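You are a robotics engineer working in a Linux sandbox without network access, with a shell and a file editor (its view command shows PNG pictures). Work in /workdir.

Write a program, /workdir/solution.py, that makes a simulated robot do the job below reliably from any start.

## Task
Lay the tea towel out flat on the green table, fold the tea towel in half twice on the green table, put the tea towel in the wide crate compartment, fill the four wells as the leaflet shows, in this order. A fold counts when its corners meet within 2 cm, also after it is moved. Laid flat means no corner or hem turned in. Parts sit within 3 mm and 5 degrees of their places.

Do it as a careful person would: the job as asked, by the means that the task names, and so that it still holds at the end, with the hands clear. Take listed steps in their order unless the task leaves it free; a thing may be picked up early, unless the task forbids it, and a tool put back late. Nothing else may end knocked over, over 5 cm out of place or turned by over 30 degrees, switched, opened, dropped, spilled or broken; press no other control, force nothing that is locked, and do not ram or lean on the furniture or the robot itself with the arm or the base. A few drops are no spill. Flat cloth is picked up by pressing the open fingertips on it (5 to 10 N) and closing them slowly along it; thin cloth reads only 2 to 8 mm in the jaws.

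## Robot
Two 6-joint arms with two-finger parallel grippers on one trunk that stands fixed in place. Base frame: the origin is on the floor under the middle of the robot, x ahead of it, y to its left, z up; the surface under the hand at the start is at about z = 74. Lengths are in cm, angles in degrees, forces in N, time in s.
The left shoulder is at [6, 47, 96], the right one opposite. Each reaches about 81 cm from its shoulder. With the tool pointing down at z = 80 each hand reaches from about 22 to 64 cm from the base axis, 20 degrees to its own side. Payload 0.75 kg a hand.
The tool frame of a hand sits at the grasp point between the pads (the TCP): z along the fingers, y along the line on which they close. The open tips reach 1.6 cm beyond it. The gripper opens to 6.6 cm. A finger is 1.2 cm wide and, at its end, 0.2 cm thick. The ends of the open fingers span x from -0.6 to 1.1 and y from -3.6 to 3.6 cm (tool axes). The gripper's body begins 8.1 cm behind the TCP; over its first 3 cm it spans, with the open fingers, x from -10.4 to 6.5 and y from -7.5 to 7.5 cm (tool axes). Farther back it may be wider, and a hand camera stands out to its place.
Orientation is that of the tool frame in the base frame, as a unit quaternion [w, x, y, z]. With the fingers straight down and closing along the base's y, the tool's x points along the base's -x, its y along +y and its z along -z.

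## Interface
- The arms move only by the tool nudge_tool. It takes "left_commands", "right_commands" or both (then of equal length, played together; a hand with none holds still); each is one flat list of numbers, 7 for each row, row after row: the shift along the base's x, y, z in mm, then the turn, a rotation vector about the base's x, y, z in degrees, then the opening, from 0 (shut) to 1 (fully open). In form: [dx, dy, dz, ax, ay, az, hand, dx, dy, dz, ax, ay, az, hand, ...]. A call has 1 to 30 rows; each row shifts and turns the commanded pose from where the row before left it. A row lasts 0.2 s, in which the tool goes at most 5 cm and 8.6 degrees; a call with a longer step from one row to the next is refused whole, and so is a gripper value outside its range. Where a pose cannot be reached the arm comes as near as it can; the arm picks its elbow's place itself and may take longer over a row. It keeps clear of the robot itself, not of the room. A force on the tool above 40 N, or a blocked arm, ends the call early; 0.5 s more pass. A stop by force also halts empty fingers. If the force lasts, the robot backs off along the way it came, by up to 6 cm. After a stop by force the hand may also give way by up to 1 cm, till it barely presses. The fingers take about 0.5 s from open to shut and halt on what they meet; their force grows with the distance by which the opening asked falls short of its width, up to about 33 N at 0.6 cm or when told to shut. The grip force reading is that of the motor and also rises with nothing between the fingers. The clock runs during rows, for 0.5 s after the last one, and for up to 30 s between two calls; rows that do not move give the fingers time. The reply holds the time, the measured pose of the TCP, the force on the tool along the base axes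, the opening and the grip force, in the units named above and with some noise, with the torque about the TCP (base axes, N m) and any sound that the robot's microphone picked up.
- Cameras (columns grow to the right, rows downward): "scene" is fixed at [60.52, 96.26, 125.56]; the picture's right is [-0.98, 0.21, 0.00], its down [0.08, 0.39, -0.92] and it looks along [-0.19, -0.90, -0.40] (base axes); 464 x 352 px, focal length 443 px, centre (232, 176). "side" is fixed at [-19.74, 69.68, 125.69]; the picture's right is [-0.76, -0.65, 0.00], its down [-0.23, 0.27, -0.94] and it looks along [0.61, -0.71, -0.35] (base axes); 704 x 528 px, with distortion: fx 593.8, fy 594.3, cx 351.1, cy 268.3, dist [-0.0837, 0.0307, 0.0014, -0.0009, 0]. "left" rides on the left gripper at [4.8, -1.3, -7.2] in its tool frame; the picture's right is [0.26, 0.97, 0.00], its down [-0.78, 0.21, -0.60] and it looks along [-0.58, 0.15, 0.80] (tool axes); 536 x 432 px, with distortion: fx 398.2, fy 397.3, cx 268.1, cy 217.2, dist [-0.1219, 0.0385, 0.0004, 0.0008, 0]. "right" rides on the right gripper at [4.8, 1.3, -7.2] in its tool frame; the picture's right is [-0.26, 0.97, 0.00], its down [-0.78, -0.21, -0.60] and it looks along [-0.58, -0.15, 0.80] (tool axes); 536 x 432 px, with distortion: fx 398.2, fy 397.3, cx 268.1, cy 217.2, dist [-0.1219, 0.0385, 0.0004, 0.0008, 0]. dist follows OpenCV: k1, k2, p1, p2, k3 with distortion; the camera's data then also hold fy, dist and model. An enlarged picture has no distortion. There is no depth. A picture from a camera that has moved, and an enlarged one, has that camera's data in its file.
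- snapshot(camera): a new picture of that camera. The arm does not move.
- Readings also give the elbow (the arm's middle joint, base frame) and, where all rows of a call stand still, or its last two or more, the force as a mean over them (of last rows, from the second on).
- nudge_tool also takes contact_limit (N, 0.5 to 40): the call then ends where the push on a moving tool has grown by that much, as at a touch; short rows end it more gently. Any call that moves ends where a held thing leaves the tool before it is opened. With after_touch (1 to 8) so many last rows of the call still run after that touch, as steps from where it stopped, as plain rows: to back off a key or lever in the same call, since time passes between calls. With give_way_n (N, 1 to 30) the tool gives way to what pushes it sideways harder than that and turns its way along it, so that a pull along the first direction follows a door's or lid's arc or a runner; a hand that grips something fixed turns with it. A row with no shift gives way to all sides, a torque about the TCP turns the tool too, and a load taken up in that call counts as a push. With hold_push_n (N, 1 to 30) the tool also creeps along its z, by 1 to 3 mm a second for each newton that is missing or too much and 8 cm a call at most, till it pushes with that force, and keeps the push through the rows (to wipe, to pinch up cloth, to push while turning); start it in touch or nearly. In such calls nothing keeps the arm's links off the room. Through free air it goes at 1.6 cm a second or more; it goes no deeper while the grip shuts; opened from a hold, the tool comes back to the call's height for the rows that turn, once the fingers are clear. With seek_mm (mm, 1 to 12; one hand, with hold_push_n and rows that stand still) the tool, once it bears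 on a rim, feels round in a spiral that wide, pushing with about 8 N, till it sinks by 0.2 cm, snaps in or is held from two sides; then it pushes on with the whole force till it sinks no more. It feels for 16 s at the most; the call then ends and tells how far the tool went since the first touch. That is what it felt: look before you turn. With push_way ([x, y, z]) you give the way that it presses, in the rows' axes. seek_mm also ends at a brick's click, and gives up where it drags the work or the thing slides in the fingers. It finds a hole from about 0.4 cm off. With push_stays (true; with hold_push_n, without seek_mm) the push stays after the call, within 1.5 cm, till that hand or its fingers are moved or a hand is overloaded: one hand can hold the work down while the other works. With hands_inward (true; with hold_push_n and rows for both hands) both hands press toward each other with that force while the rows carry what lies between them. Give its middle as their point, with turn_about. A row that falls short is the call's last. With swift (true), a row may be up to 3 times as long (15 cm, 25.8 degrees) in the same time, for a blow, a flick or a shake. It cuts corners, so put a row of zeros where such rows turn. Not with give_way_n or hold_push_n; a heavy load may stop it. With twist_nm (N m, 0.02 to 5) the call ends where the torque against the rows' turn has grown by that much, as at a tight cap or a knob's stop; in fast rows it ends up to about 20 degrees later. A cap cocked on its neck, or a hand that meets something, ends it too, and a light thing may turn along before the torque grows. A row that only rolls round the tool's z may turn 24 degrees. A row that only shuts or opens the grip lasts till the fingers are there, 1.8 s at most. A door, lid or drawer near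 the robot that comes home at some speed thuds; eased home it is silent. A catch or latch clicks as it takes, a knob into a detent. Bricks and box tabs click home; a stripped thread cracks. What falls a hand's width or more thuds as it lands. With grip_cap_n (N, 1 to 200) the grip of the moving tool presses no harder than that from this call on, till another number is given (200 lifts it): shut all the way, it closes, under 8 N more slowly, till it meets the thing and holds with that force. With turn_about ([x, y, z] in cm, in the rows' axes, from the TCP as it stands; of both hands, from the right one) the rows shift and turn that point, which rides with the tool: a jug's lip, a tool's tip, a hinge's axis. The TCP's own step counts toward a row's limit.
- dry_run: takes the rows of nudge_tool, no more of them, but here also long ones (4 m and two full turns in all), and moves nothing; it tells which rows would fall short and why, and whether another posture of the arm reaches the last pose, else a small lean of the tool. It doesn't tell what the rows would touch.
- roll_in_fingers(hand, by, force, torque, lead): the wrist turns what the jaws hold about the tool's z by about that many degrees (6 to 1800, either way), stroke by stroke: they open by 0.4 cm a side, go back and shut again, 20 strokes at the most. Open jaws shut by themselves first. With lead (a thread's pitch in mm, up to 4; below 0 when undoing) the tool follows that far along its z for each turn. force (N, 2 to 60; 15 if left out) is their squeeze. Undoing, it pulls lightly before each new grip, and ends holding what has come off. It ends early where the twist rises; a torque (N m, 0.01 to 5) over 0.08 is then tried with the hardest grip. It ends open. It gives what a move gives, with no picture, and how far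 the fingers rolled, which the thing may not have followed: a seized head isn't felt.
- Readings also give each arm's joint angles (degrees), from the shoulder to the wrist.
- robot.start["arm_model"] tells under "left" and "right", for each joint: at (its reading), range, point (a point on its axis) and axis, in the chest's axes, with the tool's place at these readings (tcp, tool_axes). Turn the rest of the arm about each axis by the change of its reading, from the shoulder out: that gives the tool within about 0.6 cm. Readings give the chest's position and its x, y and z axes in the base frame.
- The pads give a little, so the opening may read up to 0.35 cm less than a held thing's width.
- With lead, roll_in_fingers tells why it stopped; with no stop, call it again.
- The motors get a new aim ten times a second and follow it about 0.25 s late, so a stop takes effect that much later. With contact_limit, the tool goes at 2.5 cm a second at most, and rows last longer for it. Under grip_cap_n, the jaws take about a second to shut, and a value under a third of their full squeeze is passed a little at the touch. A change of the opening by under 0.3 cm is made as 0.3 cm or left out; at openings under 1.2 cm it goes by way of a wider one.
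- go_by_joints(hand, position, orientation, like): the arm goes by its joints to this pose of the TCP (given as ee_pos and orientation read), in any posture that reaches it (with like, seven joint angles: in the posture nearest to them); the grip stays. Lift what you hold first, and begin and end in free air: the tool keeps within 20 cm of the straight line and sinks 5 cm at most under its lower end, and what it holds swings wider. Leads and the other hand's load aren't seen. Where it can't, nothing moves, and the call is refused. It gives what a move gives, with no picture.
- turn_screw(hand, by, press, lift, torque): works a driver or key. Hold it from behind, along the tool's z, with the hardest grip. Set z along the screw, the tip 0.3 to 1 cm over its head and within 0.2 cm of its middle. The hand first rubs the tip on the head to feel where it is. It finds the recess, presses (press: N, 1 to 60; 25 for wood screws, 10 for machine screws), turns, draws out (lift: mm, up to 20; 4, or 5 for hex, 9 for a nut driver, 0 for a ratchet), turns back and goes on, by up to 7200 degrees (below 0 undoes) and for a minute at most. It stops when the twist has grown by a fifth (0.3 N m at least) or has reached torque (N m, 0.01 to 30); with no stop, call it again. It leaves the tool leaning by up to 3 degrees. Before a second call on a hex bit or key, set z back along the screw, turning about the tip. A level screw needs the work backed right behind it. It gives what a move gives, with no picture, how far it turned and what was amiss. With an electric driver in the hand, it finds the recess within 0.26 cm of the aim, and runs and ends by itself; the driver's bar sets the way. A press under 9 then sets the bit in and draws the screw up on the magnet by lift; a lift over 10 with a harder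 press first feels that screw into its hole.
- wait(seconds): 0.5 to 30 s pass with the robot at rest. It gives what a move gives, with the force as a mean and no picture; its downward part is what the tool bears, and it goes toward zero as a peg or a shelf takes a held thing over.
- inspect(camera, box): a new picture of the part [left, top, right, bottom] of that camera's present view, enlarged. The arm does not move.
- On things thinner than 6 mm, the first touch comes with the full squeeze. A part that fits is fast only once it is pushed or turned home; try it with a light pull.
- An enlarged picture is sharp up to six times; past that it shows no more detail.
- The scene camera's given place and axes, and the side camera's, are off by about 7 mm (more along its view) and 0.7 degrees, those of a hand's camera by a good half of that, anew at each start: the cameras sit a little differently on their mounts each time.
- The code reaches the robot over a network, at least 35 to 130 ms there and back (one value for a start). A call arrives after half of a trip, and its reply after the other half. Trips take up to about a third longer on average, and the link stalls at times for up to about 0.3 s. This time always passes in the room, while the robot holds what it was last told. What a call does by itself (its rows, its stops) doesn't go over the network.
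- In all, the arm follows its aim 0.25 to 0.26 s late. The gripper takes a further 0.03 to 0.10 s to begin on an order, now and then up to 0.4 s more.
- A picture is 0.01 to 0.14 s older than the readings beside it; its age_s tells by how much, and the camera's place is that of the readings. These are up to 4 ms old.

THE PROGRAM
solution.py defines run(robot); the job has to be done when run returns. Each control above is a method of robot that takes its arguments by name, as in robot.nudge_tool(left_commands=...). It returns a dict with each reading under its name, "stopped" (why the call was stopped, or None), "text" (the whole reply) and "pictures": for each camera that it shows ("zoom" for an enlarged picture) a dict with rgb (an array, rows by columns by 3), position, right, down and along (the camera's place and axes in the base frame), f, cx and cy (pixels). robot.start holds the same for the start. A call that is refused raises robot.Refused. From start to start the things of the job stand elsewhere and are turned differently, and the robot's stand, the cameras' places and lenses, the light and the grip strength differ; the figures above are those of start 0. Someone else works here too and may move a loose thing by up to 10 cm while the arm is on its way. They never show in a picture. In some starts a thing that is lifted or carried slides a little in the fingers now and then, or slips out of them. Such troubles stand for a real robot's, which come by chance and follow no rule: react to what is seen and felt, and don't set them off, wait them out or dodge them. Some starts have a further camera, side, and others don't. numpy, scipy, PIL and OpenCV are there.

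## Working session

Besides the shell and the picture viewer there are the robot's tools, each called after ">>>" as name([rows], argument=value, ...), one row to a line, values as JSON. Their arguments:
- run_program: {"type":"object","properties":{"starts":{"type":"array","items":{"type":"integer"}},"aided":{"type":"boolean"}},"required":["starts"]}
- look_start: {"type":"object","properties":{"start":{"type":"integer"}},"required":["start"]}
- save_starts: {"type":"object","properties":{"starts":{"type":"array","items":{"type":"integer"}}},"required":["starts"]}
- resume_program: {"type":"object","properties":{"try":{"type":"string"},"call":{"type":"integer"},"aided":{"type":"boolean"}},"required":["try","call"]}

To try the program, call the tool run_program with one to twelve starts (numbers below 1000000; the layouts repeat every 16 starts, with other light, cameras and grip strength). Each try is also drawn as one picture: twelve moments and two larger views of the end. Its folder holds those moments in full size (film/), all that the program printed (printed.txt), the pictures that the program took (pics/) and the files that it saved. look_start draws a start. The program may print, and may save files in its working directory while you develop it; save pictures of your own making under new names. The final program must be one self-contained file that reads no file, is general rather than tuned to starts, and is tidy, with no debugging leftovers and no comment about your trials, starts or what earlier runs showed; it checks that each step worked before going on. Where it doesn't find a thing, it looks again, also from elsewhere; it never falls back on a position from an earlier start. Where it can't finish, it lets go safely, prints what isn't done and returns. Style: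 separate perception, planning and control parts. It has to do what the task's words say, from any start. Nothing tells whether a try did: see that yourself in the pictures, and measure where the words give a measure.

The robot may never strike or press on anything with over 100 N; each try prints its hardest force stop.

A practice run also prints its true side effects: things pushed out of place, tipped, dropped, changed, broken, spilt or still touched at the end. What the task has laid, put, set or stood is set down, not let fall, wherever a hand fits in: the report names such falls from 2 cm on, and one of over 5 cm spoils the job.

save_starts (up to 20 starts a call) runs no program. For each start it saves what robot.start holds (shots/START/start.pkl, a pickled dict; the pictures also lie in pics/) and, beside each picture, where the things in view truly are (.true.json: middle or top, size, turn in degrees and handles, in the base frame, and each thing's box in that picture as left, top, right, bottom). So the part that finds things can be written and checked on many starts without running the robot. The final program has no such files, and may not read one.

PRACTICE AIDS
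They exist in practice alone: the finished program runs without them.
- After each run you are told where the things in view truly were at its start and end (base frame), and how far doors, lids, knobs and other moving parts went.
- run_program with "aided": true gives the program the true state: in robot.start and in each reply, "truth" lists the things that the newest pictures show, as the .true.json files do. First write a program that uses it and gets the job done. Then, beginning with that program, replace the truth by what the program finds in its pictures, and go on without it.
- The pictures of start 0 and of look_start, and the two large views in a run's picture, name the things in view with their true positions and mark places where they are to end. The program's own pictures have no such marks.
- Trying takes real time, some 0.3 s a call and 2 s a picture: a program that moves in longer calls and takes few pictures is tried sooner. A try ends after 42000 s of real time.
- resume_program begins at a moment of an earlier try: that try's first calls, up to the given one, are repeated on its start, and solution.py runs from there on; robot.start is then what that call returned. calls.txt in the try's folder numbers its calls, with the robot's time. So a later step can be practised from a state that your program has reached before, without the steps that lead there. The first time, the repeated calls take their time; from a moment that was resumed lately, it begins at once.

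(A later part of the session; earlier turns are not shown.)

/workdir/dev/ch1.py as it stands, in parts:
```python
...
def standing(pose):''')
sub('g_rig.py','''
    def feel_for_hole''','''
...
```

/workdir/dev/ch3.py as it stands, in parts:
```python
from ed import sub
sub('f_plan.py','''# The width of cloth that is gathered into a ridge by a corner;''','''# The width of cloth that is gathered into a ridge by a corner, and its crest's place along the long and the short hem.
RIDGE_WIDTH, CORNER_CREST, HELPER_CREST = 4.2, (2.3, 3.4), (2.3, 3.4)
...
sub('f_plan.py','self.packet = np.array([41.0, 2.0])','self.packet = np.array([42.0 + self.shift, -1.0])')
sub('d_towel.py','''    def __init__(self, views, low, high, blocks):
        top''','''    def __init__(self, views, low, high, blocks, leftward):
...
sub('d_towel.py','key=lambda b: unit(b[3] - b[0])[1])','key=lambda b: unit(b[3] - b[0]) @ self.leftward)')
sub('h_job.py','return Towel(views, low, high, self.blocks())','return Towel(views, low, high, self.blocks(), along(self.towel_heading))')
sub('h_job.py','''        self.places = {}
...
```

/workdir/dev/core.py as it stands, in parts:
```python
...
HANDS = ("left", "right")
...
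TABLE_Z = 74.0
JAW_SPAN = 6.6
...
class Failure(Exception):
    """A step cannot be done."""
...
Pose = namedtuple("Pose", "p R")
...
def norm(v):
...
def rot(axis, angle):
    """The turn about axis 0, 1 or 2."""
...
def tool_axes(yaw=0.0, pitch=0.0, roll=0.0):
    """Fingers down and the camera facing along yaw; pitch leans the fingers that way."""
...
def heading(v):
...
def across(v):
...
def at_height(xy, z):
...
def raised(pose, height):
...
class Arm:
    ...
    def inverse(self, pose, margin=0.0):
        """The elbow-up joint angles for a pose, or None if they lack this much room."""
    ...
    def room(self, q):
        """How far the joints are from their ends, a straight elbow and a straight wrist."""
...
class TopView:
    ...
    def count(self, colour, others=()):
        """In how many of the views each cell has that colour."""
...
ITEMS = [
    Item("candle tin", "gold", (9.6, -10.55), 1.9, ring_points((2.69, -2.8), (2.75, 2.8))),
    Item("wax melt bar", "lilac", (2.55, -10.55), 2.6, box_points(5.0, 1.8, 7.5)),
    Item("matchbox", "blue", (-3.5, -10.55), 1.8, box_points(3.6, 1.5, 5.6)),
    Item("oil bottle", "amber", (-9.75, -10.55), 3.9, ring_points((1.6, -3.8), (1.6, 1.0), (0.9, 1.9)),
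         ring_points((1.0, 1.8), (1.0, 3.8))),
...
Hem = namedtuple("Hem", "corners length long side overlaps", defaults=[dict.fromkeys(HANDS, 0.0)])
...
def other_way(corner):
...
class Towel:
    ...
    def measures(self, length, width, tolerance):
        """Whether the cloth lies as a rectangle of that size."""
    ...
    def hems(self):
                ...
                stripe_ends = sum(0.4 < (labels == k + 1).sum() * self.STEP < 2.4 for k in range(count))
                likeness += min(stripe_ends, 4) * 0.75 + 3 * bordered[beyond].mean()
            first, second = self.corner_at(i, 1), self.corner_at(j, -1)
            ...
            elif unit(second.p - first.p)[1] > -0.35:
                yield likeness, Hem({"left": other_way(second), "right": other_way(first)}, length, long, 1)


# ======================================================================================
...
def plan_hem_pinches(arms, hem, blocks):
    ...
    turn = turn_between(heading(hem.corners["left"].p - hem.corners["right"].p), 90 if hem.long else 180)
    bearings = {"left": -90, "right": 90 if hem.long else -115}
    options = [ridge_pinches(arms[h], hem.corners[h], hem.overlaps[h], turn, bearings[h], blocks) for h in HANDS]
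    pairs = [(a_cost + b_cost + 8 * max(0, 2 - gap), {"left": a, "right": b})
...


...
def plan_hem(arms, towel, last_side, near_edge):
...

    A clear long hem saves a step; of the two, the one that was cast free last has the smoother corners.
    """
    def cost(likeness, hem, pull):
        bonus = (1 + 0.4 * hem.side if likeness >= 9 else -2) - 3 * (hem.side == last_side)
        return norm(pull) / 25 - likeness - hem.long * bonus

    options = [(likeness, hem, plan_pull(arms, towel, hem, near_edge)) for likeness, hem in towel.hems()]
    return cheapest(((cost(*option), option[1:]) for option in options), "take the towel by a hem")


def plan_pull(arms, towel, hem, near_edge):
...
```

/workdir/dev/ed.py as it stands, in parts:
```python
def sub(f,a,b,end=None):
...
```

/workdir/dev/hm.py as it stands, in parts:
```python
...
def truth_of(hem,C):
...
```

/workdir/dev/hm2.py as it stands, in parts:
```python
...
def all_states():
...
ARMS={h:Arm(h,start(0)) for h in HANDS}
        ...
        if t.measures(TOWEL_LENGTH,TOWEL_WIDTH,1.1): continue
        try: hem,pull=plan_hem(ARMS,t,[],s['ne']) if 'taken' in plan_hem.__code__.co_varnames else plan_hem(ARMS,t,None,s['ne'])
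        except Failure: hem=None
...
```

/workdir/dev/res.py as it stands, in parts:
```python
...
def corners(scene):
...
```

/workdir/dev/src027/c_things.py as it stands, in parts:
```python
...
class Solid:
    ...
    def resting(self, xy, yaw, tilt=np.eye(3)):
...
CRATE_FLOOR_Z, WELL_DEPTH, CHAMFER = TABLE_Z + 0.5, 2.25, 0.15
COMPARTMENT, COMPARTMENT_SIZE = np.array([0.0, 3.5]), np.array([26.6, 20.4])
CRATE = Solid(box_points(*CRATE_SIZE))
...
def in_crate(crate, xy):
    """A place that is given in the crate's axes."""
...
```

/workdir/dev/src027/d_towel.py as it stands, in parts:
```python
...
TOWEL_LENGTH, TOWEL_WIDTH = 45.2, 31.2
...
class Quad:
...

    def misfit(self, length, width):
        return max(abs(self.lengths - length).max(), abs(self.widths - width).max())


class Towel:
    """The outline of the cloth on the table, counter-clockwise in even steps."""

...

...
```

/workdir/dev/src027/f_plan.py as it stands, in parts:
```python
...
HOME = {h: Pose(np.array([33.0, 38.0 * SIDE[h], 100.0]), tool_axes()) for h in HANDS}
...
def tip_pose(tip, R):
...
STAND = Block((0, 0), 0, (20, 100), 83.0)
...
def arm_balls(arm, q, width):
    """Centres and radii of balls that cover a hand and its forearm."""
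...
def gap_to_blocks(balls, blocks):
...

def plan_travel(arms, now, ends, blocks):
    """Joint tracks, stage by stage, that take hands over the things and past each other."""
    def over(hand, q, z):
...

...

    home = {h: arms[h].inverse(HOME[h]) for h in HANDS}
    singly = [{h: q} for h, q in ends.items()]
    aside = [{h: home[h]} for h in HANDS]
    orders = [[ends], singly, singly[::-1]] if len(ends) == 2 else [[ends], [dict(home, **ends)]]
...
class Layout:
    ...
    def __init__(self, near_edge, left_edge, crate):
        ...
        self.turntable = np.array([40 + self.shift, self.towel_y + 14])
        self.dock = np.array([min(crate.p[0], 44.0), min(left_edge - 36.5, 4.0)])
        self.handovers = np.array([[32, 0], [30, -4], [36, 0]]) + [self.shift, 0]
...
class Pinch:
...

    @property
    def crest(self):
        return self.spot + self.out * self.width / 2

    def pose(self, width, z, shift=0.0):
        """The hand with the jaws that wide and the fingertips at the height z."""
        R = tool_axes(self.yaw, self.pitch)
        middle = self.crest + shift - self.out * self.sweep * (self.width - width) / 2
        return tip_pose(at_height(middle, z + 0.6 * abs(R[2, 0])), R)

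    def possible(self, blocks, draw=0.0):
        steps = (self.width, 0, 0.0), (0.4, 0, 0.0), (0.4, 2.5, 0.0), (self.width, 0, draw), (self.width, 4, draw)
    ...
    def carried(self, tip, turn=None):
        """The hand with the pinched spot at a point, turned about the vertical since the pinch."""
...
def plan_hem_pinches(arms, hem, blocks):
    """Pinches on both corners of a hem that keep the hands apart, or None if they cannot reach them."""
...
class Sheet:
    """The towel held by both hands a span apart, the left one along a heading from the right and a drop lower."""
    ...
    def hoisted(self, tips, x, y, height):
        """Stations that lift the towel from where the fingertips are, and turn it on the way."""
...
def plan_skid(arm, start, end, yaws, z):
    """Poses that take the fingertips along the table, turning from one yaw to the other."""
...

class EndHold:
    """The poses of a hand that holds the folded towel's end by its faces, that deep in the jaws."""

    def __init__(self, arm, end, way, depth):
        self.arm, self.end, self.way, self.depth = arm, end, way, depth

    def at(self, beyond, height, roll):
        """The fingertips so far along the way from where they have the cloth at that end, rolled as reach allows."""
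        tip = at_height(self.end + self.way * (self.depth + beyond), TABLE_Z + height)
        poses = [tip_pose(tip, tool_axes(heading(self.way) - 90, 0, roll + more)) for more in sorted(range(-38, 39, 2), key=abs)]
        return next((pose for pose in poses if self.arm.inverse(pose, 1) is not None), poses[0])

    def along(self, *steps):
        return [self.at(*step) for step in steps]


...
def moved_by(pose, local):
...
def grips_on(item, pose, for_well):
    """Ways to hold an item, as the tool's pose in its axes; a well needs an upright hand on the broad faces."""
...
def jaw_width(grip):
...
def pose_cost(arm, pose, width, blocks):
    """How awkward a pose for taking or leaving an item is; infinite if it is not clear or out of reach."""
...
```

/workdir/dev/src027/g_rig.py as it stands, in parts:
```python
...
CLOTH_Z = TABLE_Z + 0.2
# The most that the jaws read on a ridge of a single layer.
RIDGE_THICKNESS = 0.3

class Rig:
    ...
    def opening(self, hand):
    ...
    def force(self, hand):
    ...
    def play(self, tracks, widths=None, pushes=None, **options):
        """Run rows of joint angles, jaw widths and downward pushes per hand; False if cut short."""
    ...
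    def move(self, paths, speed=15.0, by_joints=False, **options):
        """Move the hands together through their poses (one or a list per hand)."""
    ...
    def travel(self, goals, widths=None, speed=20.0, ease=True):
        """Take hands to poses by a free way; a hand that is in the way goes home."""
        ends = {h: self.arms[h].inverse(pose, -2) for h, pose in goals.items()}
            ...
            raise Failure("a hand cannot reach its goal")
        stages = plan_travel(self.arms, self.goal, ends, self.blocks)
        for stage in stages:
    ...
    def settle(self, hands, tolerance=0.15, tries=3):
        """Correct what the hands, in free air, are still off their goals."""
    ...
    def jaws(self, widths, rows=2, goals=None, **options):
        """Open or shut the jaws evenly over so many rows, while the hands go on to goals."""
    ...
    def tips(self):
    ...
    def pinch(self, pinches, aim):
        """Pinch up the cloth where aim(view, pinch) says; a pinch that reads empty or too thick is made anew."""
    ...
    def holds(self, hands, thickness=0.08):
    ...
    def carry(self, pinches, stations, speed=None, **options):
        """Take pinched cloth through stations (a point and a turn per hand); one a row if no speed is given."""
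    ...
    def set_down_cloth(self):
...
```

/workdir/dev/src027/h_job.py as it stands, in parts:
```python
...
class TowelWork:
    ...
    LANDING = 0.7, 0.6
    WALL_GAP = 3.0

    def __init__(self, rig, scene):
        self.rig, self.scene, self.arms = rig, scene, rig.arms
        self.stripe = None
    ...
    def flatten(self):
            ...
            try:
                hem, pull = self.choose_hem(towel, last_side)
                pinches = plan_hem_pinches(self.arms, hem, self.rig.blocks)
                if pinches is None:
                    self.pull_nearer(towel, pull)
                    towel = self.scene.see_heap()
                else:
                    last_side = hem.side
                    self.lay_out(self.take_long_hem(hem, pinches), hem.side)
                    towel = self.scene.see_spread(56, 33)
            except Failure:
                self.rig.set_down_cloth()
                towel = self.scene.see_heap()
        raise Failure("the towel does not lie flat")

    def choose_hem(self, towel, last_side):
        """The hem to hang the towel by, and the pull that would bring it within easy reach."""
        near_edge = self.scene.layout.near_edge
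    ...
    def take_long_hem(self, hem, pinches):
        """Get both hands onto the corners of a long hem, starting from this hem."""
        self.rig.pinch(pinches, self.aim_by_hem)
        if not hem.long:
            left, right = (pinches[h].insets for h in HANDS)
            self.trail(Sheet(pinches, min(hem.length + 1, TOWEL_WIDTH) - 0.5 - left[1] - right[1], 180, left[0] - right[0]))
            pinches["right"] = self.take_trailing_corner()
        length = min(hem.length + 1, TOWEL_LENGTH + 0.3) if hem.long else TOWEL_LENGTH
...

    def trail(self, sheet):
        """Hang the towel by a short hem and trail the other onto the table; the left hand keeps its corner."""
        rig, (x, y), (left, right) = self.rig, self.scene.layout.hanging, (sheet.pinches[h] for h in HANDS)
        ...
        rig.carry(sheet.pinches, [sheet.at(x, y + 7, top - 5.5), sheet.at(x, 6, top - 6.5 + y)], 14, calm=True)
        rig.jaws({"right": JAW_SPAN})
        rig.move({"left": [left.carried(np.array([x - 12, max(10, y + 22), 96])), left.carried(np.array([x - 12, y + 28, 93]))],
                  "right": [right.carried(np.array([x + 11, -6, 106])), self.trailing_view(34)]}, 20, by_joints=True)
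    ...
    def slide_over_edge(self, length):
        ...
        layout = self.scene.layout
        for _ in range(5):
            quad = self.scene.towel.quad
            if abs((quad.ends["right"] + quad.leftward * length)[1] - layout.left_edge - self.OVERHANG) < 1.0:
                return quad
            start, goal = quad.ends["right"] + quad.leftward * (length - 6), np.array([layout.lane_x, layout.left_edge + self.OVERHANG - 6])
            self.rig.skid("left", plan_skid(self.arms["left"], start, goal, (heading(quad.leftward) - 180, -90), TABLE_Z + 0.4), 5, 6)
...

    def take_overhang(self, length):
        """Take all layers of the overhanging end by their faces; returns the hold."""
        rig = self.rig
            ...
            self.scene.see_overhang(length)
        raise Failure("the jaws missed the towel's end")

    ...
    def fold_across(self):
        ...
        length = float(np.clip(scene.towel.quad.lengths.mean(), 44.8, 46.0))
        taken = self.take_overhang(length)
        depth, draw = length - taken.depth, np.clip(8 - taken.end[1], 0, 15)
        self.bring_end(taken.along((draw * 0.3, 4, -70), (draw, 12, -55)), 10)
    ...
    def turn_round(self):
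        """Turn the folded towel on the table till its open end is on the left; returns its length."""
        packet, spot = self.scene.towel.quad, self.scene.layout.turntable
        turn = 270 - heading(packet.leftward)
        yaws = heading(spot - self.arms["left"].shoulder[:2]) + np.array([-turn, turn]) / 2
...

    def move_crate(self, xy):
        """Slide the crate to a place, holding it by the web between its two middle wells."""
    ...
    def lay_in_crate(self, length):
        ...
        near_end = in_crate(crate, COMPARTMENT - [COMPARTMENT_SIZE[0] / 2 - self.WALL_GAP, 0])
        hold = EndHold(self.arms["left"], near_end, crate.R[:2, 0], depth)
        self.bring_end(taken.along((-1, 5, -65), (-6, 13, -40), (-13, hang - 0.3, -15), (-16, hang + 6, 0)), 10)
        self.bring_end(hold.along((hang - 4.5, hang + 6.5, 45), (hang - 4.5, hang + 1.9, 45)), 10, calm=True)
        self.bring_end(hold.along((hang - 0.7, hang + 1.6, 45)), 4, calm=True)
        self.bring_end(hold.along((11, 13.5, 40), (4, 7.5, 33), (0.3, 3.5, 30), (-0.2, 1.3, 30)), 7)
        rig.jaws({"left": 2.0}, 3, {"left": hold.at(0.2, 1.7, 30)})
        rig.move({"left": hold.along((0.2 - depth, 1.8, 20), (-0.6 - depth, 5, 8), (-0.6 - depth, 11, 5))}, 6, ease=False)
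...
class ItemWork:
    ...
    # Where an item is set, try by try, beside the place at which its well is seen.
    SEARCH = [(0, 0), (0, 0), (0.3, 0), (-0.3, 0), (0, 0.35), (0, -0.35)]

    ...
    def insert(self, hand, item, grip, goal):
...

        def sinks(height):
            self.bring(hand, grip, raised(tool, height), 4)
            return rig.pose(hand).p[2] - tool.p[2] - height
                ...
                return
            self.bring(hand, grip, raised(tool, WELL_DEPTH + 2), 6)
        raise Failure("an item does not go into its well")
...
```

```bash
cd /workdir/dev; cat w5.py | head -30; cat m1.py | head -20; cat > e28.py <<'EOF'
from ed import sub
# 1 travel
sub('f_plan.py','''def plan_travel(arms, now, ends, blocks):
    """Joint tracks, stage by stage, that take hands over the things and past each other."""''',
'''def plan_travel(arms, now, ends, blocks, free):
    """Joint tracks, stage by stage, that take hands over the things and past each other; free hands may make way."""''')
sub('f_plan.py','''    home = {h: arms[h].inverse(HOME[h]) for h in HANDS}
    singly = [{h: q} for h, q in ends.items()]
    aside = [{h: home[h]} for h in HANDS]''','''    home = {h: arms[h].inverse(HOME[h]) for h in free}
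    singly, aside = ([{h: q} for h, q in goals.items()] for goals in (ends, home))''')
sub('g_rig.py','''        """Take hands to poses by a free way; a hand that is in the way goes home."""''','''        """Take hands to poses by a free way; an empty hand that is in the way goes home."""''')
sub('g_rig.py','''        stages = plan_travel(self.arms, self.goal, ends, self.blocks)''','''        stages = plan_travel(self.arms, self.goal, ends, self.blocks, [h for h in HANDS if h in goals or self.width[h] > 0.1])''')
sub('h_job.py','''left.carried(np.array([x - 12, y + 28, 93]))''','''left.carried(np.array([x - 12, y + 35, 87]))''')
EOF
python3 e28.py; ./build.sh; python3 hm2.py
```

```text
"""insertions: true offset from the well at hover, tip errors and forces"""
import sys,re,ast,glob,pickle,numpy as np
np.set_printoptions(precision=2,suppress=True,linewidth=200,sign=' ',floatmode='fixed')
W={'candle tin':9.6,'wax melt bar':2.55,'matchbox':-3.5,'oil bottle':-9.75}
vec=lambda s:np.array(s.replace(',',' ').split(),float)
for d in sorted(x for r in sys.argv[1:] for x in glob.glob(f'/workdir/runs/{r}_start*')):
    T=open(d+'/dev.txt').read().splitlines()
    if not any('over well' in l for l in T): continue
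    L=pickle.load(open(d+'/log.pkl','rb')); out=''
    for l in T:
        m=re.search(r'over well r tip \[(.*?)\] err \[(.*?)\].* F \[(.*?)\]',l)
        if m:
            if out: print(out)
            tip0,e0,f0=map(vec,m.groups())
        m=re.search(r'\[(\d+).*\] hover (.*?) \[(.*?)\] yaw (\S+) tilt (\S+)',l)
        if m:
            c=[t for t in L[int(m.group(1))][2]['truth'] if 'crate' in t['name'] and 'centre' in t][0]; a=np.radians(c['yaw']+90)
            w=np.array(c['centre'][:2])+np.array([[np.cos(a),-np.sin(a)],[np.sin(a),np.cos(a)]])@[W[m.group(2)],-10.55]
            out=f"{d[-12:]} {m.group(2)[:6]} off {vec(m.group(3))[:2]-w} err {e0} t{m.group(5)}"
        m=re.search(r'sunk r tip \[(.*?)\] err \[(.*?)\].* F \[(.*?)\]',l)
        if m: out+=f" |{vec(m.group(2))} dF{vec(m.group(3))[2]-f0[2]:5.1f}"
        m=re.search(r'final .* \[(.*?)\] yaw (\S+) tilt (\S+)',l)
        if m and out: print(out,'->',vec(m.group(1))[2],m.group(3)); out=''
    if out: print(out)
from tools import *
import core,sys,re
from core import *
from p5 import mosaic
def flat_views(run,s,pat='DONE flatten',k=4):
    arms,V=load(f'{run}_start{s}',core)
    n=[int(l[1:].split()[0]) for l in open(f'/workdir/runs/{run}_start{s}/dev.txt') if re.search(pat,l)]
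    return V,n
if __name__=='__main__':
    ims=[]
    for s in (96,97,98,100,101,105,109,110):
        V,n=flat_views('020',s); V=[v for v in V if n[0]-9<v.n<=n[0]]
        c=np.mean([v.truth['tea towel']['centre'] for v in V[-1:]],0)
        im,px=mosaic(V,23,64,c[1]-27,c[1]+27,.11); cv2.putText(im,str(s),(5,20),0,.7,(255,255,0),2); ims.append(im)
    sheet(ims,3,'a.png')
{'Sok': 107, 'Lok': 100, 'L~': 25, 'LX': 6, 'S~': 17, 'SX': 13}
```

```bash
cd /workdir/dev; cat > e28b.py <<'EOF'
from ed import sub
sub('d_towel.py','''                yield likeness, Hem({"left": other_way(second), "right": other_way(first)}, length, long, 1)''',
'''                yield likeness, Hem({"left": other_way(second), "right": other_way(first)}, length, long, 1)
            else:
                yield likeness, Hem({"left": other_way(first), "right": other_way(second)}, length, long, -1)''')
sub('f_plan.py','''    bearings = {"left": -90, "right": 90 if hem.long else -115}
''','''    bearings = dict(zip(HANDS, (-90, 90) if hem.long else (-90, -115) if hem.side > 0 else (90, 90)))
''')
sub('f_plan.py','''    A clear long hem saves a step; of the two, the one that was cast free last has the smoother corners.
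    """
    def cost(likeness, hem, pull):
        bonus = (1 + 0.4 * hem.side if likeness >= 9 else -2) - 3 * (hem.side == last_side)
        return norm(pull) / 25 - likeness - hem.long * bonus
''','''    A clear long hem saves a step; of the two, the one that was cast free last has the smoother corners.
    A short hem on the robot's side takes a step more.
    """
    def cost(likeness, hem, pull):
        if hem.long:
            bonus = (1 + 0.4 * hem.side if likeness >= 9 else -2) - 3 * (hem.side == last_side)
        else:
            bonus = -2.5 * (hem.side < 0)
        return norm(pull) / 25 - likeness - bonus
''')
EOF
python3 e28b.py; ./build.sh; python3 hm2.py
cat > hm3.py <<'EOF'
"""sweep of hem scoring parameters"""
import re,sys,itertools
src=open('/workdir/dev/core.py').read()
import hm2,core
from hm import truth_of
states=[s for s in hm2.all_states() if not s['towel'].measures(core.TOWEL_LENGTH,core.TOWEL_WIDTH,1.1)]
def trial(*reps):
    s=src
    for a,b in reps:
        assert s.count(a)==1,a; s=s.replace(a,b)
    G={}; exec(s,G); tally={}; bad=[]
    for st in states:
        t=G['Towel'].__new__(G['Towel']); t.__dict__.update({k:v for k,v in st['t'].items() if k!='quad'})
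        try: hem,pull=G['plan_hem'](hm2.ARMS,t,None,st['ne'])
        except G['Failure']: hem=None
        e=truth_of(hem,st['C']) if hem else 99
        k=('none' if not hem else 'L' if hem.long else 'S' if hem.side>0 else 'M')+('ok' if e<2.5 else '~' if e<6 else 'X'); tally[k]=tally.get(k,0)+1
        if e>=6: bad.append(st['run'][-3:]+':'+str(st['n']))
    print([b for a,b in reps],dict(sorted(tally.items()))); return bad
if __name__=='__main__':
    E='min(stripe_ends, 4) * 0.75'
    print(trial())
    for n in (5,6,7): print(trial((E,f'min(stripe_ends, {n}) * 0.75')))
    print(trial((E,'min(stripe_ends, 6) * 0.6')))
EOF
time python3 hm3.py
```

```text
{'Sok': 113, 'Lok': 100, 'L~': 24, 'LX': 1, 'S~': 17, 'SX': 13}
[] {'LX': 1, 'Lok': 100, 'L~': 24, 'MX': 1, 'Mok': 6, 'SX': 12, 'Sok': 107, 'S~': 17}
['166:122', '168:116', '168:130', '168:141', '168:171', '174:97', '112:129', '142:89', '148:130', '148:142', '148:163', '148:205', '148:216', '148:258']
['min(stripe_ends, 5) * 0.75'] {'LX': 1, 'Lok': 100, 'L~': 24, 'MX': 1, 'Mok': 7, 'SX': 8, 'Sok': 109, 'S~': 18}
['166:122', '168:116', '168:130', '168:141', '148:130', '148:142', '148:163', '148:205', '148:216', '148:258']
['min(stripe_ends, 6) * 0.75'] {'LX': 1, 'Lok': 100, 'L~': 24, 'MX': 1, 'Mok': 7, 'SX': 8, 'Sok': 109, 'S~': 18}
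['166:122', '168:116', '168:130', '168:141', '148:130', '148:142', '148:163', '148:205', '148:216', '148:258']
['min(stripe_ends, 7) * 0.75'] {'LX': 1, 'Lok': 100, 'L~': 24, 'MX': 1, 'Mok': 7, 'SX': 8, 'Sok': 109, 'S~': 18}
['166:122', '168:116', '168:130', '168:141', '148:130', '148:142', '148:163', '148:205', '148:216', '148:258']
['min(stripe_ends, 6) * 0.6'] {'LX': 3, 'Lok': 100, 'L~': 24, 'MX': 1, 'Mok': 7, 'SX': 7, 'Sok': 109, 'S~': 17}
['166:122', '168:116', '168:130', '168:141', '142:89', '148:130', '148:142', '148:163', '148:205', '148:216', '148:258']
real	0m10.517s
user	0m10.629s
sys	0m0.076s
```

```bash
cd /workdir/dev; python3 -c "
from ed import sub
sub('d_towel.py','min(stripe_ends, 4) * 0.75','min(stripe_ends, 6) * 0.75')"; ./build.sh; python3 hm2.py
```

```text
{'Sok': 116, 'Lok': 100, 'L~': 24, 'LX': 1, 'S~': 18, 'SX': 9}
```

View /workdir/view/a.png

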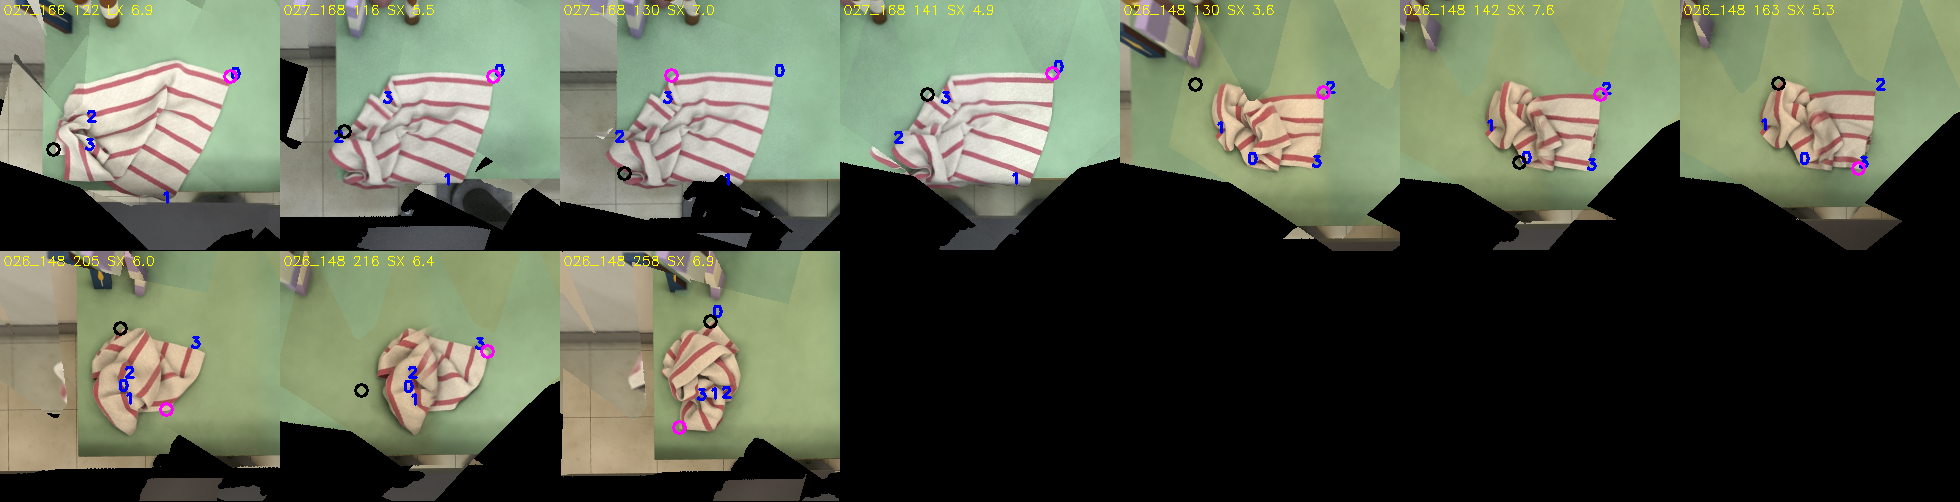

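```bash
cd /workdir/dev; cat > e28c.py <<'EOF'
from ed import sub
sub('h_job.py','''                hem, pull = self.choose_hem(towel, last_side)
''','''                hem, pull = self.choose_hem(towel, last_side)
                pinches = plan_hem_pinches(self.arms, hem, self.rig.blocks)
                if pinches is None:
                    self.pull_nearer(towel, pull)
                elif hem.long or hem.side > 0:
                    last_side = hem.side
                    self.lay_out(self.take_long_hem(hem, pinches), hem.side)
                    towel = self.scene.see_spread(56, 33)
                    continue
                else:
                    self.trail(hem, pinches)
            except Failure:
                pass
            self.rig.set_down_cloth()
            towel = self.scene.see_heap()
''',end='''        raise Failure("the towel does not lie flat")''')
sub('h_job.py','''        self.rig.pinch(pinches, self.aim_by_hem)
        if not hem.long:
''','''        if hem.long:
            self.rig.pinch(pinches, self.aim_by_hem)
        else:
            self.trail(hem, pinches)
''',end='''            pinches["right"] = self.take_trailing_corner()''')
sub('h_job.py','''    def trail(self, sheet):
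''','''    def trail(self, hem, pinches):
        """Hang the towel by a short hem and trail the other onto the table; the left hand keeps its corner."""
        rig, (x, y), (left, right) = self.rig, self.scene.layout.hanging, (pinches[h] for h in HANDS)
        rig.pinch(pinches, self.aim_by_hem)
        span = min(hem.length + 1, TOWEL_WIDTH) - 0.5 - left.insets[1] - right.insets[1]
        sheet, top = Sheet(pinches, span, 180, left.insets[0] - right.insets[0]), TOWEL_LENGTH - right.insets[0] + 3
        rig.carry(pinches, sheet.hoisted(rig.tips(), x, y, top), 18, calm=True)
        rig.carry(pinches, [sheet.at(x, y + 7, top - 5.5), sheet.at(x, 6, top - 6.5 + y)], 14, calm=True)
        self.scene.towel_centre = np.array([x - 3, y + 18])
''',end='''        rig.jaws({"right": JAW_SPAN})''')
# overhang
sub('h_job.py','''        for _ in range(5):
            quad = self.scene.towel.quad
''','''        for tolerance in (0.7, 0.7, 0.7, 1.0, 1.0, 1.0):
            quad = self.scene.towel.quad
            overhang = (quad.ends["right"] + quad.leftward * length)[1] - layout.left_edge
            if abs(overhang - self.OVERHANG) < tolerance and abs(heading(quad.leftward) - 90) < 10 * tolerance:
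                return quad
''',end='''            start, goal = quad.ends["right"] + quad.leftward * (length - 6)''')
sub('h_job.py','''    def take_overhang(self, length):
''','''    def take_overhang(self, length, aside=0.0, skew=0.0):
        """Scoop up all layers of the overhanging end and take them by their faces; returns the hold."""
        rig = self.rig
        for thickest in (END_THICKNESS, END_THICKNESS, JAW_SPAN):
            quad = self.slide_over_edge(length)
            reach = (self.scene.layout.left_edge + 0.5 + skew / 90 - quad.ends["right"][1]) / quad.leftward[1]
            hold = EndHold(self.arms["left"], quad.ends["right"], quad.leftward, reach, aside, skew)
            rig.travel({"left": hold.at(7, 13, -78)}, {"left": 6.2}, ease=False)
            rig.move({"left": hold.along((7, -0.3, -78), (1, -0.3, -78))}, 12)
            rig.settle(["left"], 0.2, 2)
            rig.move({"left": hold.at(0, -0.3, -78)}, 6)
            rig.jaws({"left": 2.0}, 5, {"left": hold.at(1.2, 0.5, -78)})
            rig.move({"left": hold.at(0, 0.4, -78)}, 4, ease=False)
            rig.jaws({"left": 0.0}, 3, {"left": hold.at(0, 0.3, -78)}, grip_cap_n=200)
            rig.play({"left": [rig.goal["left"]] * 2})
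            if rig.holds(["left"]) and rig.opening("left") < thickest:
                return hold
            rig.jaws({"left": 2.5})
            rig.move({"left": hold.along((7, 0, -78), (7, 13, -78))}, 10, ease=False)
            self.scene.see_overhang(length)
''',end='''        raise Failure("the jaws missed the towel's end")''')
sub('g_rig.py','''# The most that the jaws read on a ridge of a single layer.
RIDGE_THICKNESS = 0.3''','''# The most that the jaws read on a ridge of a single layer, and on the folded towel's end if it lies straight in them.
RIDGE_THICKNESS, END_THICKNESS = 0.3, 0.7''')
sub('f_plan.py','''class EndHold:
''','''class EndHold:
    """The poses of a hand that holds the folded towel's end by its faces, that deep in the jaws.

    The fingers are so far aside of the end's middle, and cross it at a skew, which lends the hand reach.
    """

    def __init__(self, arm, end, way, depth, aside=0.0, skew=0.0):
        self.arm, self.end, self.way, self.depth, self.skew = arm, end - across(way) * aside, way, depth, skew

    def at(self, beyond, height, roll):
        """The fingertips so far along the way from where they have the cloth at that end, rolled as reach allows."""
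        tip = at_height(self.end + self.way * (self.depth + beyond), TABLE_Z + height)
        poses = [tip_pose(tip, rot(2, heading(self.way) - 90) @ rot(0, roll + more) @ tool_axes(0, self.skew))
                 for more in sorted(range(-38, 39, 2), key=abs)]
''',end='''        return next((pose for pose in poses if self.arm.inverse(pose, 1)''')
# turn
sub('d_towel.py','''    def misfit(self, length, width):
''','''    @property
    def bearing(self):
        """The heading of the longer sides."""
        return heading(self.leftward if self.lengths.sum() > self.widths.sum() else self.away)

    def misfit(self, length, width):
        short, long = sorted((self.lengths, self.widths), key=sum)
        return max(abs(long - length).max(), abs(short - width).max())


''',end='class Towel:')
sub('h_job.py','''        packet, spot = self.scene.towel.quad, self.scene.layout.turntable
''','''        scene, arm, spot = self.scene, self.arms["left"], self.scene.layout.turntable
        turn = 270 - heading(scene.towel.quad.leftward)
        for _ in range(5):
            before = scene.towel.quad
            yaws = heading(spot - arm.shoulder[:2]) + np.array([-0.5, 0.5]) * min(turn, 165)
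            self.rig.skid("left", plan_skid(arm, before.centre, spot, yaws, TABLE_Z + 0.6), 6, 8)
            length = scene.see_packet(spot)
            turn -= (scene.towel.quad.bearing - before.bearing + 6) % 180 - 6
            if abs(turn) < 28:
                return length
        raise Failure("the folded towel cannot be turned")

''',end='    def move_crate(self, xy):')
# wells
sub('h_job.py','''        def sinks(height):
''','''        def lag(height):
            self.bring(hand, grip, raised(tool, height), 4)
            return rig.pose(hand).p[2] - tool.p[2] - height

        for shift in self.SEARCH:
            tool = self.tool_for(hand, item, grip, Pose(goal.p + at_height(shift, 0.0), goal.R))
            self.bring(hand, grip, raised(tool, WELL_DEPTH + 0.7), 6)
            rig.settle([hand], 0.07, 3)
            free = rig.force(hand)[2]
            if lag(WELL_DEPTH - 1.0) + (rig.force(hand)[2] - free) / 30 < 0.55 and lag(0.0) < 0.8:
                return
''',end='''            self.bring(hand, grip, raised(tool, WELL_DEPTH + 2), 6)''')
sub('h_job.py','''SEARCH = [(0, 0), (0, 0), (0.3, 0), (-0.3, 0), (0, 0.35), (0, -0.35)]''','''SEARCH = [(0, 0), (-0.25, 0), (0, 0), (0.3, 0), (0, 0.35), (0, -0.35)]''')
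EOF
python3 e28c.py; ./build.sh; cat > sk.py <<'EOF'
from hm2 import *
A=ARMS['left']
def roll_of(pose,skew):
    M=(rot(2,-90).T@pose.R)@tool_axes(0,skew).T; return np.degrees(np.arctan2(M[2,1],M[1,1]))
for dock in ((42,-1.5),(42,4),(41,-1.5),(42,8)):
  for skew in (0,15,20,25,30):
    crate=CRATE.resting(dock,0); hang,depth=20.3,2.5
    near=in_crate(crate,COMPARTMENT-[COMPARTMENT_SIZE[0]/2-3,0]); h=EndHold(A,near,crate.R[:2,0],depth,2.0,skew)
    P=h.along((hang-4.5,hang+6.5,0),(hang-4.5,hang+1.9,0),(hang-0.7,hang+1.6,0),(11,13.5,12),(4,7.5,25),(0.3,3.5,30),(-0.2,1.3,30),(0.2-depth,1.8,20),(-0.6-depth,5,8),(-0.6-depth,11,5))
    Q=[A.inverse(p,1) for p in P]
    print(dock,skew,[int(roll_of(p,skew)) if q is not None else 'X' for p,q in zip(P,Q)],'stand %.1f'%min(gap_to_blocks(arm_balls(A,q,1),[STAND]) for q in Q if q is not None))
EOF
python3 sk.py; grep -n "COMPARTMENT" /workdir/src/c_things.py | head -3
```

```text
(42, -1.5) 0 ['X', 36, 'X', 14, 25, 29, 29, 20, 8, 5] stand 0.9
(42, -1.5) 15 [26, 18, 28, 12, 25, 29, 29, 20, 8, 5] stand 0.8
(42, -1.5) 20 [20, 14, 22, 12, 25, 29, 29, 20, 8, 5] stand 0.8
(42, -1.5) 25 [16, 8, 18, 12, 25, 29, 29, 20, 8, 5] stand 0.8
(42, -1.5) 30 [10, 4, 14, 12, 25, 32, 29, 14, 8, 5] stand 1.7
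(42, 4) 0 [26, 20, 28, 12, 25, 29, 29, 20, 8, 5] stand 0.9
(42, 4) 15 [12, 4, 14, 12, 25, 29, 29, 20, 8, 5] stand 0.8
(42, 4) 20 [6, 0, 10, 12, 25, 29, 29, 20, 8, 5] stand 0.8
(42, 4) 25 [2, 0, 6, 12, 25, 29, 29, 14, 8, 5] stand 1.5
(42, 4) 30 [0, 0, 2, 12, 21, 29, 29, 26, 8, 5] stand 0.1
(41, -1.5) 0 ['X', 34, 'X', 12, 25, 29, 29, 20, 8, 5] stand 0.0
(41, -1.5) 15 [22, 16, 26, 12, 25, 29, 29, 20, 8, 5] stand -0.0
(41, -1.5) 20 [18, 10, 20, 12, 25, 29, 29, 20, 8, 5] stand -0.1
(41, -1.5) 25 [12, 6, 16, 12, 25, 29, 29, 20, 8, 5] stand -0.1
(41, -1.5) 30 [8, 0, 12, 12, 25, 29, 29, 12, 8, 5] stand 0.7
(42, 8) 0 [16, 10, 18, 12, 25, 29, 29, 20, 8, 5] stand 0.9
(42, 8) 15 [4, 0, 6, 12, 25, 29, 29, 20, 8, 5] stand 0.8
(42, 8) 20 [0, 0, 2, 12, 25, 29, 29, 16, 8, 5] stand 1.3
(42, 8) 25 [0, 0, 0, 12, 23, 29, 29, 26, 8, 5] stand -0.1
(42, 8) 30 [0, 0, 0, 12, 21, 29, 29, 22, 8, 5] stand 0.6
213:COMPARTMENT, COMPARTMENT_SIZE = np.array([0.0, 3.5]), np.array([26.6, 20.4])
301:    centre = in_crate(crate, COMPARTMENT)
305:        beyond = (abs((top.xy - centre) @ crate.R[:2, :2]) - COMPARTMENT_SIZE / 2).max(-1)
```

```bash
cd /workdir/dev; cat > e28d.py <<'EOF'
from ed import sub
sub('f_plan.py','np.array([min(crate.p[0], 44.0), min(left_edge - 36.5, 4.0)])','np.array([42.5, min(left_edge - 36.5, 6.0)])')
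sub('h_job.py','''    WALL_GAP = 3.0
''','''    WALL_GAP = 3.0
    # How far toward the corners and how skew the twice folded towel is held.
    PACKET_HOLD = 2.0, 20.0
''')
sub('h_job.py','''        taken = self.take_overhang(length)
        hang, depth''','''        taken = self.take_overhang(length, *self.PACKET_HOLD)
        hang, depth''')
sub('h_job.py','crate.R[:2, 0], depth)','crate.R[:2, 0], depth, *self.PACKET_HOLD)')
sub('h_job.py','''        self.bring_end(hold.along((hang - 4.5, hang + 6.5, 45)''','''        self.bring_end(hold.along((hang - 4.5, hang + 6.5, 0), (hang - 4.5, hang + 1.9, 0)), 10, calm=True)
        self.bring_end(hold.along((hang - 0.7, hang + 1.6, 0)), 4, calm=True)
        self.bring_end(hold.along((11, 13.5, 12), (4, 7.5, 25), (0.3, 3.5, 30), (-0.2, 1.3, 30)), 7)
''',end='''        rig.jaws({"left": 2.0}, 3, {"left": hold.at(0.2, 1.7, 30)})''')
EOF
python3 e28d.py; ./build.sh; cat > far.py <<'EOF'
from hm2 import *
A=ARMS
blocks=[STAND]
for xy in ((73.8,15.6),(76,10),(74,0),(78,20),(72,-8),(80,30),(80,5)):
  for it in ITEMS:
    pose=it.resting(xy,20)
    out=[]
    for h in HANDS:
        G=list(grips_on(it,pose,False)); ok=[g for g in G if pose_cost(A[h],moved_by(pose,g.tool),jaw_width(g),blocks)<math.inf]
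        ik=[g for g in G if A[h].inverse(moved_by(pose,g.tool),2) is not None]
        lean=lambda gs:sorted({int(round(math.degrees(math.acos(np.clip(-g.tool.R[2,2],-1,1))))) for g in gs})
        out.append((h[0],len(G),lean(ik),lean(ok)))
    print(xy,it.name,it.size,it.hold,out)
EOF
python3 far.py | cut -c1-200
```

```text
(73.8, 15.6) candle tin [5.5 5.5 5.6] 1.9 [('l', 408, [], []), ('r', 408, [], [])]
(73.8, 15.6) wax melt bar [5.  1.8 7.5] 2.6 [('l', 68, [], []), ('r', 68, [], [])]
(73.8, 15.6) matchbox [3.6 1.5 5.6] 1.8 [('l', 68, [], []), ('r', 68, [], [])]
(73.8, 15.6) oil bottle [3.2 3.2 7.6] 3.9 [('l', 408, [], []), ('r', 408, [], [])]
(76, 10) candle tin [5.5 5.5 5.6] 1.9 [('l', 408, [], []), ('r', 408, [], [])]
(76, 10) wax melt bar [5.  1.8 7.5] 2.6 [('l', 68, [], []), ('r', 68, [], [])]
(76, 10) matchbox [3.6 1.5 5.6] 1.8 [('l', 68, [], []), ('r', 68, [], [])]
(76, 10) oil bottle [3.2 3.2 7.6] 3.9 [('l', 408, [], []), ('r', 408, [], [])]
(74, 0) candle tin [5.5 5.5 5.6] 1.9 [('l', 408, [], []), ('r', 408, [], [])]
(74, 0) wax melt bar [5.  1.8 7.5] 2.6 [('l', 68, [], []), ('r', 68, [], [])]
(74, 0) matchbox [3.6 1.5 5.6] 1.8 [('l', 68, [], []), ('r', 68, [], [])]
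(74, 0) oil bottle [3.2 3.2 7.6] 3.9 [('l', 408, [], []), ('r', 408, [], [])]
(78, 20) candle tin [5.5 5.5 5.6] 1.9 [('l', 408, [], []), ('r', 408, [], [])]
(78, 20) wax melt bar [5.  1.8 7.5] 2.6 [('l', 68, [], []), ('r', 68, [], [])]
(78, 20) matchbox [3.6 1.5 5.6] 1.8 [('l', 68, [], []), ('r', 68, [], [])]
(78, 20) oil bottle [3.2 3.2 7.6] 3.9 [('l', 408, [], []), ('r', 408, [], [])]
(72, -8) candle tin [5.5 5.5 5.6] 1.9 [('l', 408, [], []), ('r', 408, [], [])]
(72, -8) wax melt bar [5.  1.8 7.5] 2.6 [('l', 68, [], []), ('r', 68, [], [])]
(72, -8) matchbox [3.6 1.5 5.6] 1.8 [('l', 68, [], []), ('r', 68, [], [])]
(72, -8) oil bottle [3.2 3.2 7.6] 3.9 [('l', 408, [], []), ('r', 408, [], [])]
(80, 30) candle tin [5.5 5.5 5.6] 1.9 [('l', 408, [], []), ('r', 408, [], [])]
(80, 30) wax melt bar [5.  1.8 7.5] 2.6 [('l', 68, [], []), ('r', 68, [], [])]
(80, 30) matchbox [3.6 1.5 5.6] 1.8 [('l', 68, [], []), ('r', 68, [], [])]
(80, 30) oil bottle [3.2 3.2 7.6] 3.9 [('l', 408, [], []), ('r', 408, [], [])]
(80, 5) candle tin [5.5 5.5 5.6] 1.9 [('l', 408, [], []), ('r', 408, [], [])]
(80, 5) wax melt bar [5.  1.8 7.5] 2.6 [('l', 68, [], []), ('r', 68, [], [])]
(80, 5) matchbox [3.6 1.5 5.6] 1.8 [('l', 68, [], []), ('r', 68, [], [])]
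(80, 5) oil bottle [3.2 3.2 7.6] 3.9 [('l', 408, [], []), ('r', 408, [], [])]
```

```bash
cd /workdir/dev; cat > far2.py <<'EOF'
from hm2 import *
A=ARMS['left']; print(A.shoulder,A.low,A.high)
it=ITEMS[0]
for xy in ((73.8,15.6),(76,10),(80,5)):
  b=heading(np.array(xy)-A.shoulder[:2]); print(xy,norm(np.array(xy)-A.shoulder[:2]))
  for lean in (42,48,54,60,66,72):
    p=tip_pose(at_height(xy,76.5),tool_axes(b,lean)); q=A.inverse(p,-50)
    print('  ',lean,None if q is None else (q.round(0),round(A.room(q),1)))
EOF
python3 far2.py
```

```text
[ 6. 47. 96.] [-175. -104.    2. -175. -105. -175.] [175.  70. 178. 175. 126. 175.]
(73.8, 15.6) 74.71813702174325
   42 (array([25., 80., 15., -0., 43.,  0.]), np.float64(-9.9))
   48 (array([25., 71., 37., -0., 24.,  0.]), np.float64(-0.6))
   54 (array([25., 68., 46., -0., 12.,  0.]), np.float64(2.0))
   60 (array([25., 67., 52.,  0.,  1.,  0.]), np.float64(-7.2))
   66 (array([  25.,   68.,   56., -180.,    9.,  180.]), np.float64(-5.0))
   72 (array([  25.,   69.,   58., -180.,   18.,  180.]), np.float64(-5.0))
(76, 10) 79.17701686727027
   42 None
   48 None
   54 None
   60 None
   66 (array([28., 85., 18.,  0., 11., -0.]), np.float64(-15.4))
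   72 (array([  28.,   83.,   26., -180.,    2., -180.]), np.float64(-13.4))
(80, 5) 85.0881895447306
   42 None
   48 None
   54 None
   60 None
   66 None
   72 None
```

```bash
cd /workdir/runs; grep -E "found|STAGE|FAILURE|picked|put " 027_start164/dev.txt | cut -c1-170 | head -40; grep -h "refound" 02[0-7]_start*/dev.txt | wc -l; cd ../dev; cat > mv.py <<'EOF'
"""all moves of items by the other person: jumps of standing items between truth samples while no hand is near"""
import glob,re,numpy as np
for d in sorted(glob.glob('/workdir/runs/02[0-7]_start*')):
    try: T=open(d+'/dev.txt').read().splitlines()
    except: continue
    last={}
    for l in T:
        m=re.search(r'\] (found|refound|picked|put \w+) (candle tin|wax melt bar|matchbox|oil bottle) \[(.*?)\] yaw (\S+) tilt (\S+)',l)
        if m:
            p=np.array(m.group(3).split(','),float); k=m.group(2)
            if m.group(1) in('refound','put False') and k in last and last[k][0]!='picked' and np.linalg.norm(p-last[k][1])>2:
                print(d[-12:],k,last[k][1][:2],'->',p[:2],'d %.0f -> %.0f'%tuple(np.hypot(*(q[:2]-[6,47])) for q in (last[k][1],p)),m.group(5),l[:14])
            last[k]=(m.group(1),p)
EOF
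python3 mv.py
```

```text
[30 30s 110r] found candle tin [64.4, 16.4, 76.8] yaw -4.0 tilt 0 est err [-0.39  0.54  0.  ] dyaw 1 up 1
[30 30s 110r] found wax melt bar [56.0, 16.7, 77.7] yaw 164.0 tilt 0 est err [-0.24  0.51  0.05] dyaw 0 up 1
[30 30s 110r] found matchbox [50.9, 38.7, 76.8] yaw 65.0 tilt 0 est err [-0.59  0.47  0.  ] dyaw 1 up 1
[30 30s 110r] found oil bottle [30.1, 7.4, 77.8] yaw 166.0 tilt 0 est err [-0.24  0.12  0.  ] dyaw 18 up 1
[30 30s 110r] STAGE clear_table
[38 52s 149r] picked matchbox [50.8, 38.7, 76.8] yaw 64.0 tilt 0 est err [-0.47  0.43  0.  ] dyaw 1 up 1
[44 59s 167r] put True matchbox [54.4, 40.7, 76.8] yaw 89.0 tilt 0 est err [-0.4  1.   0. ] dyaw 1 up 1
[52 71s 194r] picked wax melt bar [56.1, 16.7, 77.7] yaw 164.0 tilt 0 est err [-0.51  0.41  0.05] dyaw 1 up 1
[58 79s 211r] put True wax melt bar [54.6, 33.1, 77.7] yaw 164.0 tilt 0 est err [-0.6   0.6   0.05] dyaw 1 up 1
[60 81s 217r] FAILURE the candle tin is not where it was ['clear_table', 'shift', 'transfer', 'pick']
[66 88s 231r] refound candle tin [73.8, 15.6, 76.8] yaw 0.0 tilt 0 est err [-0.35  0.71  0.  ] dyaw -3 up 1
[67 88s 231r] put False candle tin [73.8, 15.6, 76.8] yaw 0.0 tilt 0 est err [-13.3  22.1   0. ] dyaw 45 up 1
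[73 98s 253r] picked oil bottle [30.1, 7.4, 77.8] yaw 167.0 tilt 0 est err [-0.14  0.1   0.  ] dyaw 17 up 1
[79 110s 281r] put True oil bottle [61.0, 37.2, 77.8] yaw -137.0 tilt 0 est err [-0.5  0.5  0. ] dyaw 17 up 1
[79 110s 281r] STAGE flatten
[173 246s 1327r] STAGE fold_lengthwise again
[198 284s 1580r] STAGE fold_across
[233 344s 1913r] STAGE pack
[328 494s 2735r] STAGE fill_well candle tin
[328 494s 2735r] FAILURE there is no way to move the candle tin ['practice', 'main', 'run', 'fill_well', 'shift']
34
/020_start96 candle tin [32.1  0. ] -> [30.3 -7.9] d 54 -> 60 0 [281 413s 2316
/020_start98 candle tin [60.6 51.6] -> [67.5 52.5] d 55 -> 62 0 [258 397s 2071
024_start116 candle tin [64.4 16.4] -> [71.6 18.2] d 66 -> 72 0 [65 79s 225r] 
025_start130 candle tin [60.2 51.2] -> [54.9 52. ] d 54 -> 49 0 [270 394s 1944
025_start137 candle tin [51.6 21.7] -> [47.3 14.3] d 52 -> 53 0 [64 76s 211r] 
027_start164 candle tin [64.4 16.4] -> [73.8 15.6] d 66 -> 75 0 [66 88s 231r] 
027_start167 candle tin [32.2 -0.2] -> [28.6  6.5] d 54 -> 46 0 [318 470s 2462
027_start174 candle tin [41.5 27.8] -> [50.8 24.6] d 40 -> 50 0 [38 44s 134r] 
```

```bash
cd /workdir/dev; cat > far2.py <<'EOF'
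from hm2 import *
A=ARMS['left']
for z in (76.5,77.7,78.3):
  for lean in (48,51,54,57):
    r=[max([d for d in np.arange(60,82,.25) if A.inverse(tip_pose(at_height(A.shoulder[:2]+along(-25)*d,z),tool_axes(-25+off,lean)),m) is not None],default=0) for m in (2,0.5) for off in (0,7)]
    p=tip_pose(at_height(A.shoulder[:2]+along(-25)*74,z),tool_axes(-25,lean)); c,rr=arm_balls(A,A.inverse(p,-9),6.6)
    print(z,lean,r,'low %.1f'%(c[8:,2]-rr[8:]-74).min())
EOF
python3 far2.py
```

```text
76.5 48 [np.float64(74.0), np.float64(73.75), np.float64(74.25), np.float64(74.25)] low 3.8
76.5 51 [np.float64(74.25), np.float64(74.25), np.float64(74.75), np.float64(74.5)] low 3.2
76.5 54 [np.float64(74.5), np.float64(74.5), np.float64(75.0), np.float64(75.0)] low 2.6
76.5 57 [0, np.float64(74.75), 0, np.float64(75.25)] low 2.0
77.7 48 [np.float64(74.25), np.float64(74.25), np.float64(74.75), np.float64(74.5)] low 5.0
77.7 51 [np.float64(74.75), np.float64(74.5), np.float64(75.25), np.float64(75.0)] low 4.4
77.7 54 [np.float64(75.0), np.float64(75.0), np.float64(75.5), np.float64(75.5)] low 3.8
77.7 57 [0, np.float64(75.25), np.float64(75.75), np.float64(75.75)] low 3.2
78.3 48 [np.float64(74.5), np.float64(74.25), np.float64(74.75), np.float64(74.75)] low 5.6
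78.3 51 [np.float64(75.0), np.float64(74.75), np.float64(75.25), np.float64(75.25)] low 5.0
78.3 54 [np.float64(75.25), np.float64(75.25), np.float64(75.75), np.float64(75.5)] low 4.4
78.3 57 [np.float64(75.75), np.float64(75.5), np.float64(76.0), np.float64(76.0)] low 3.8
```

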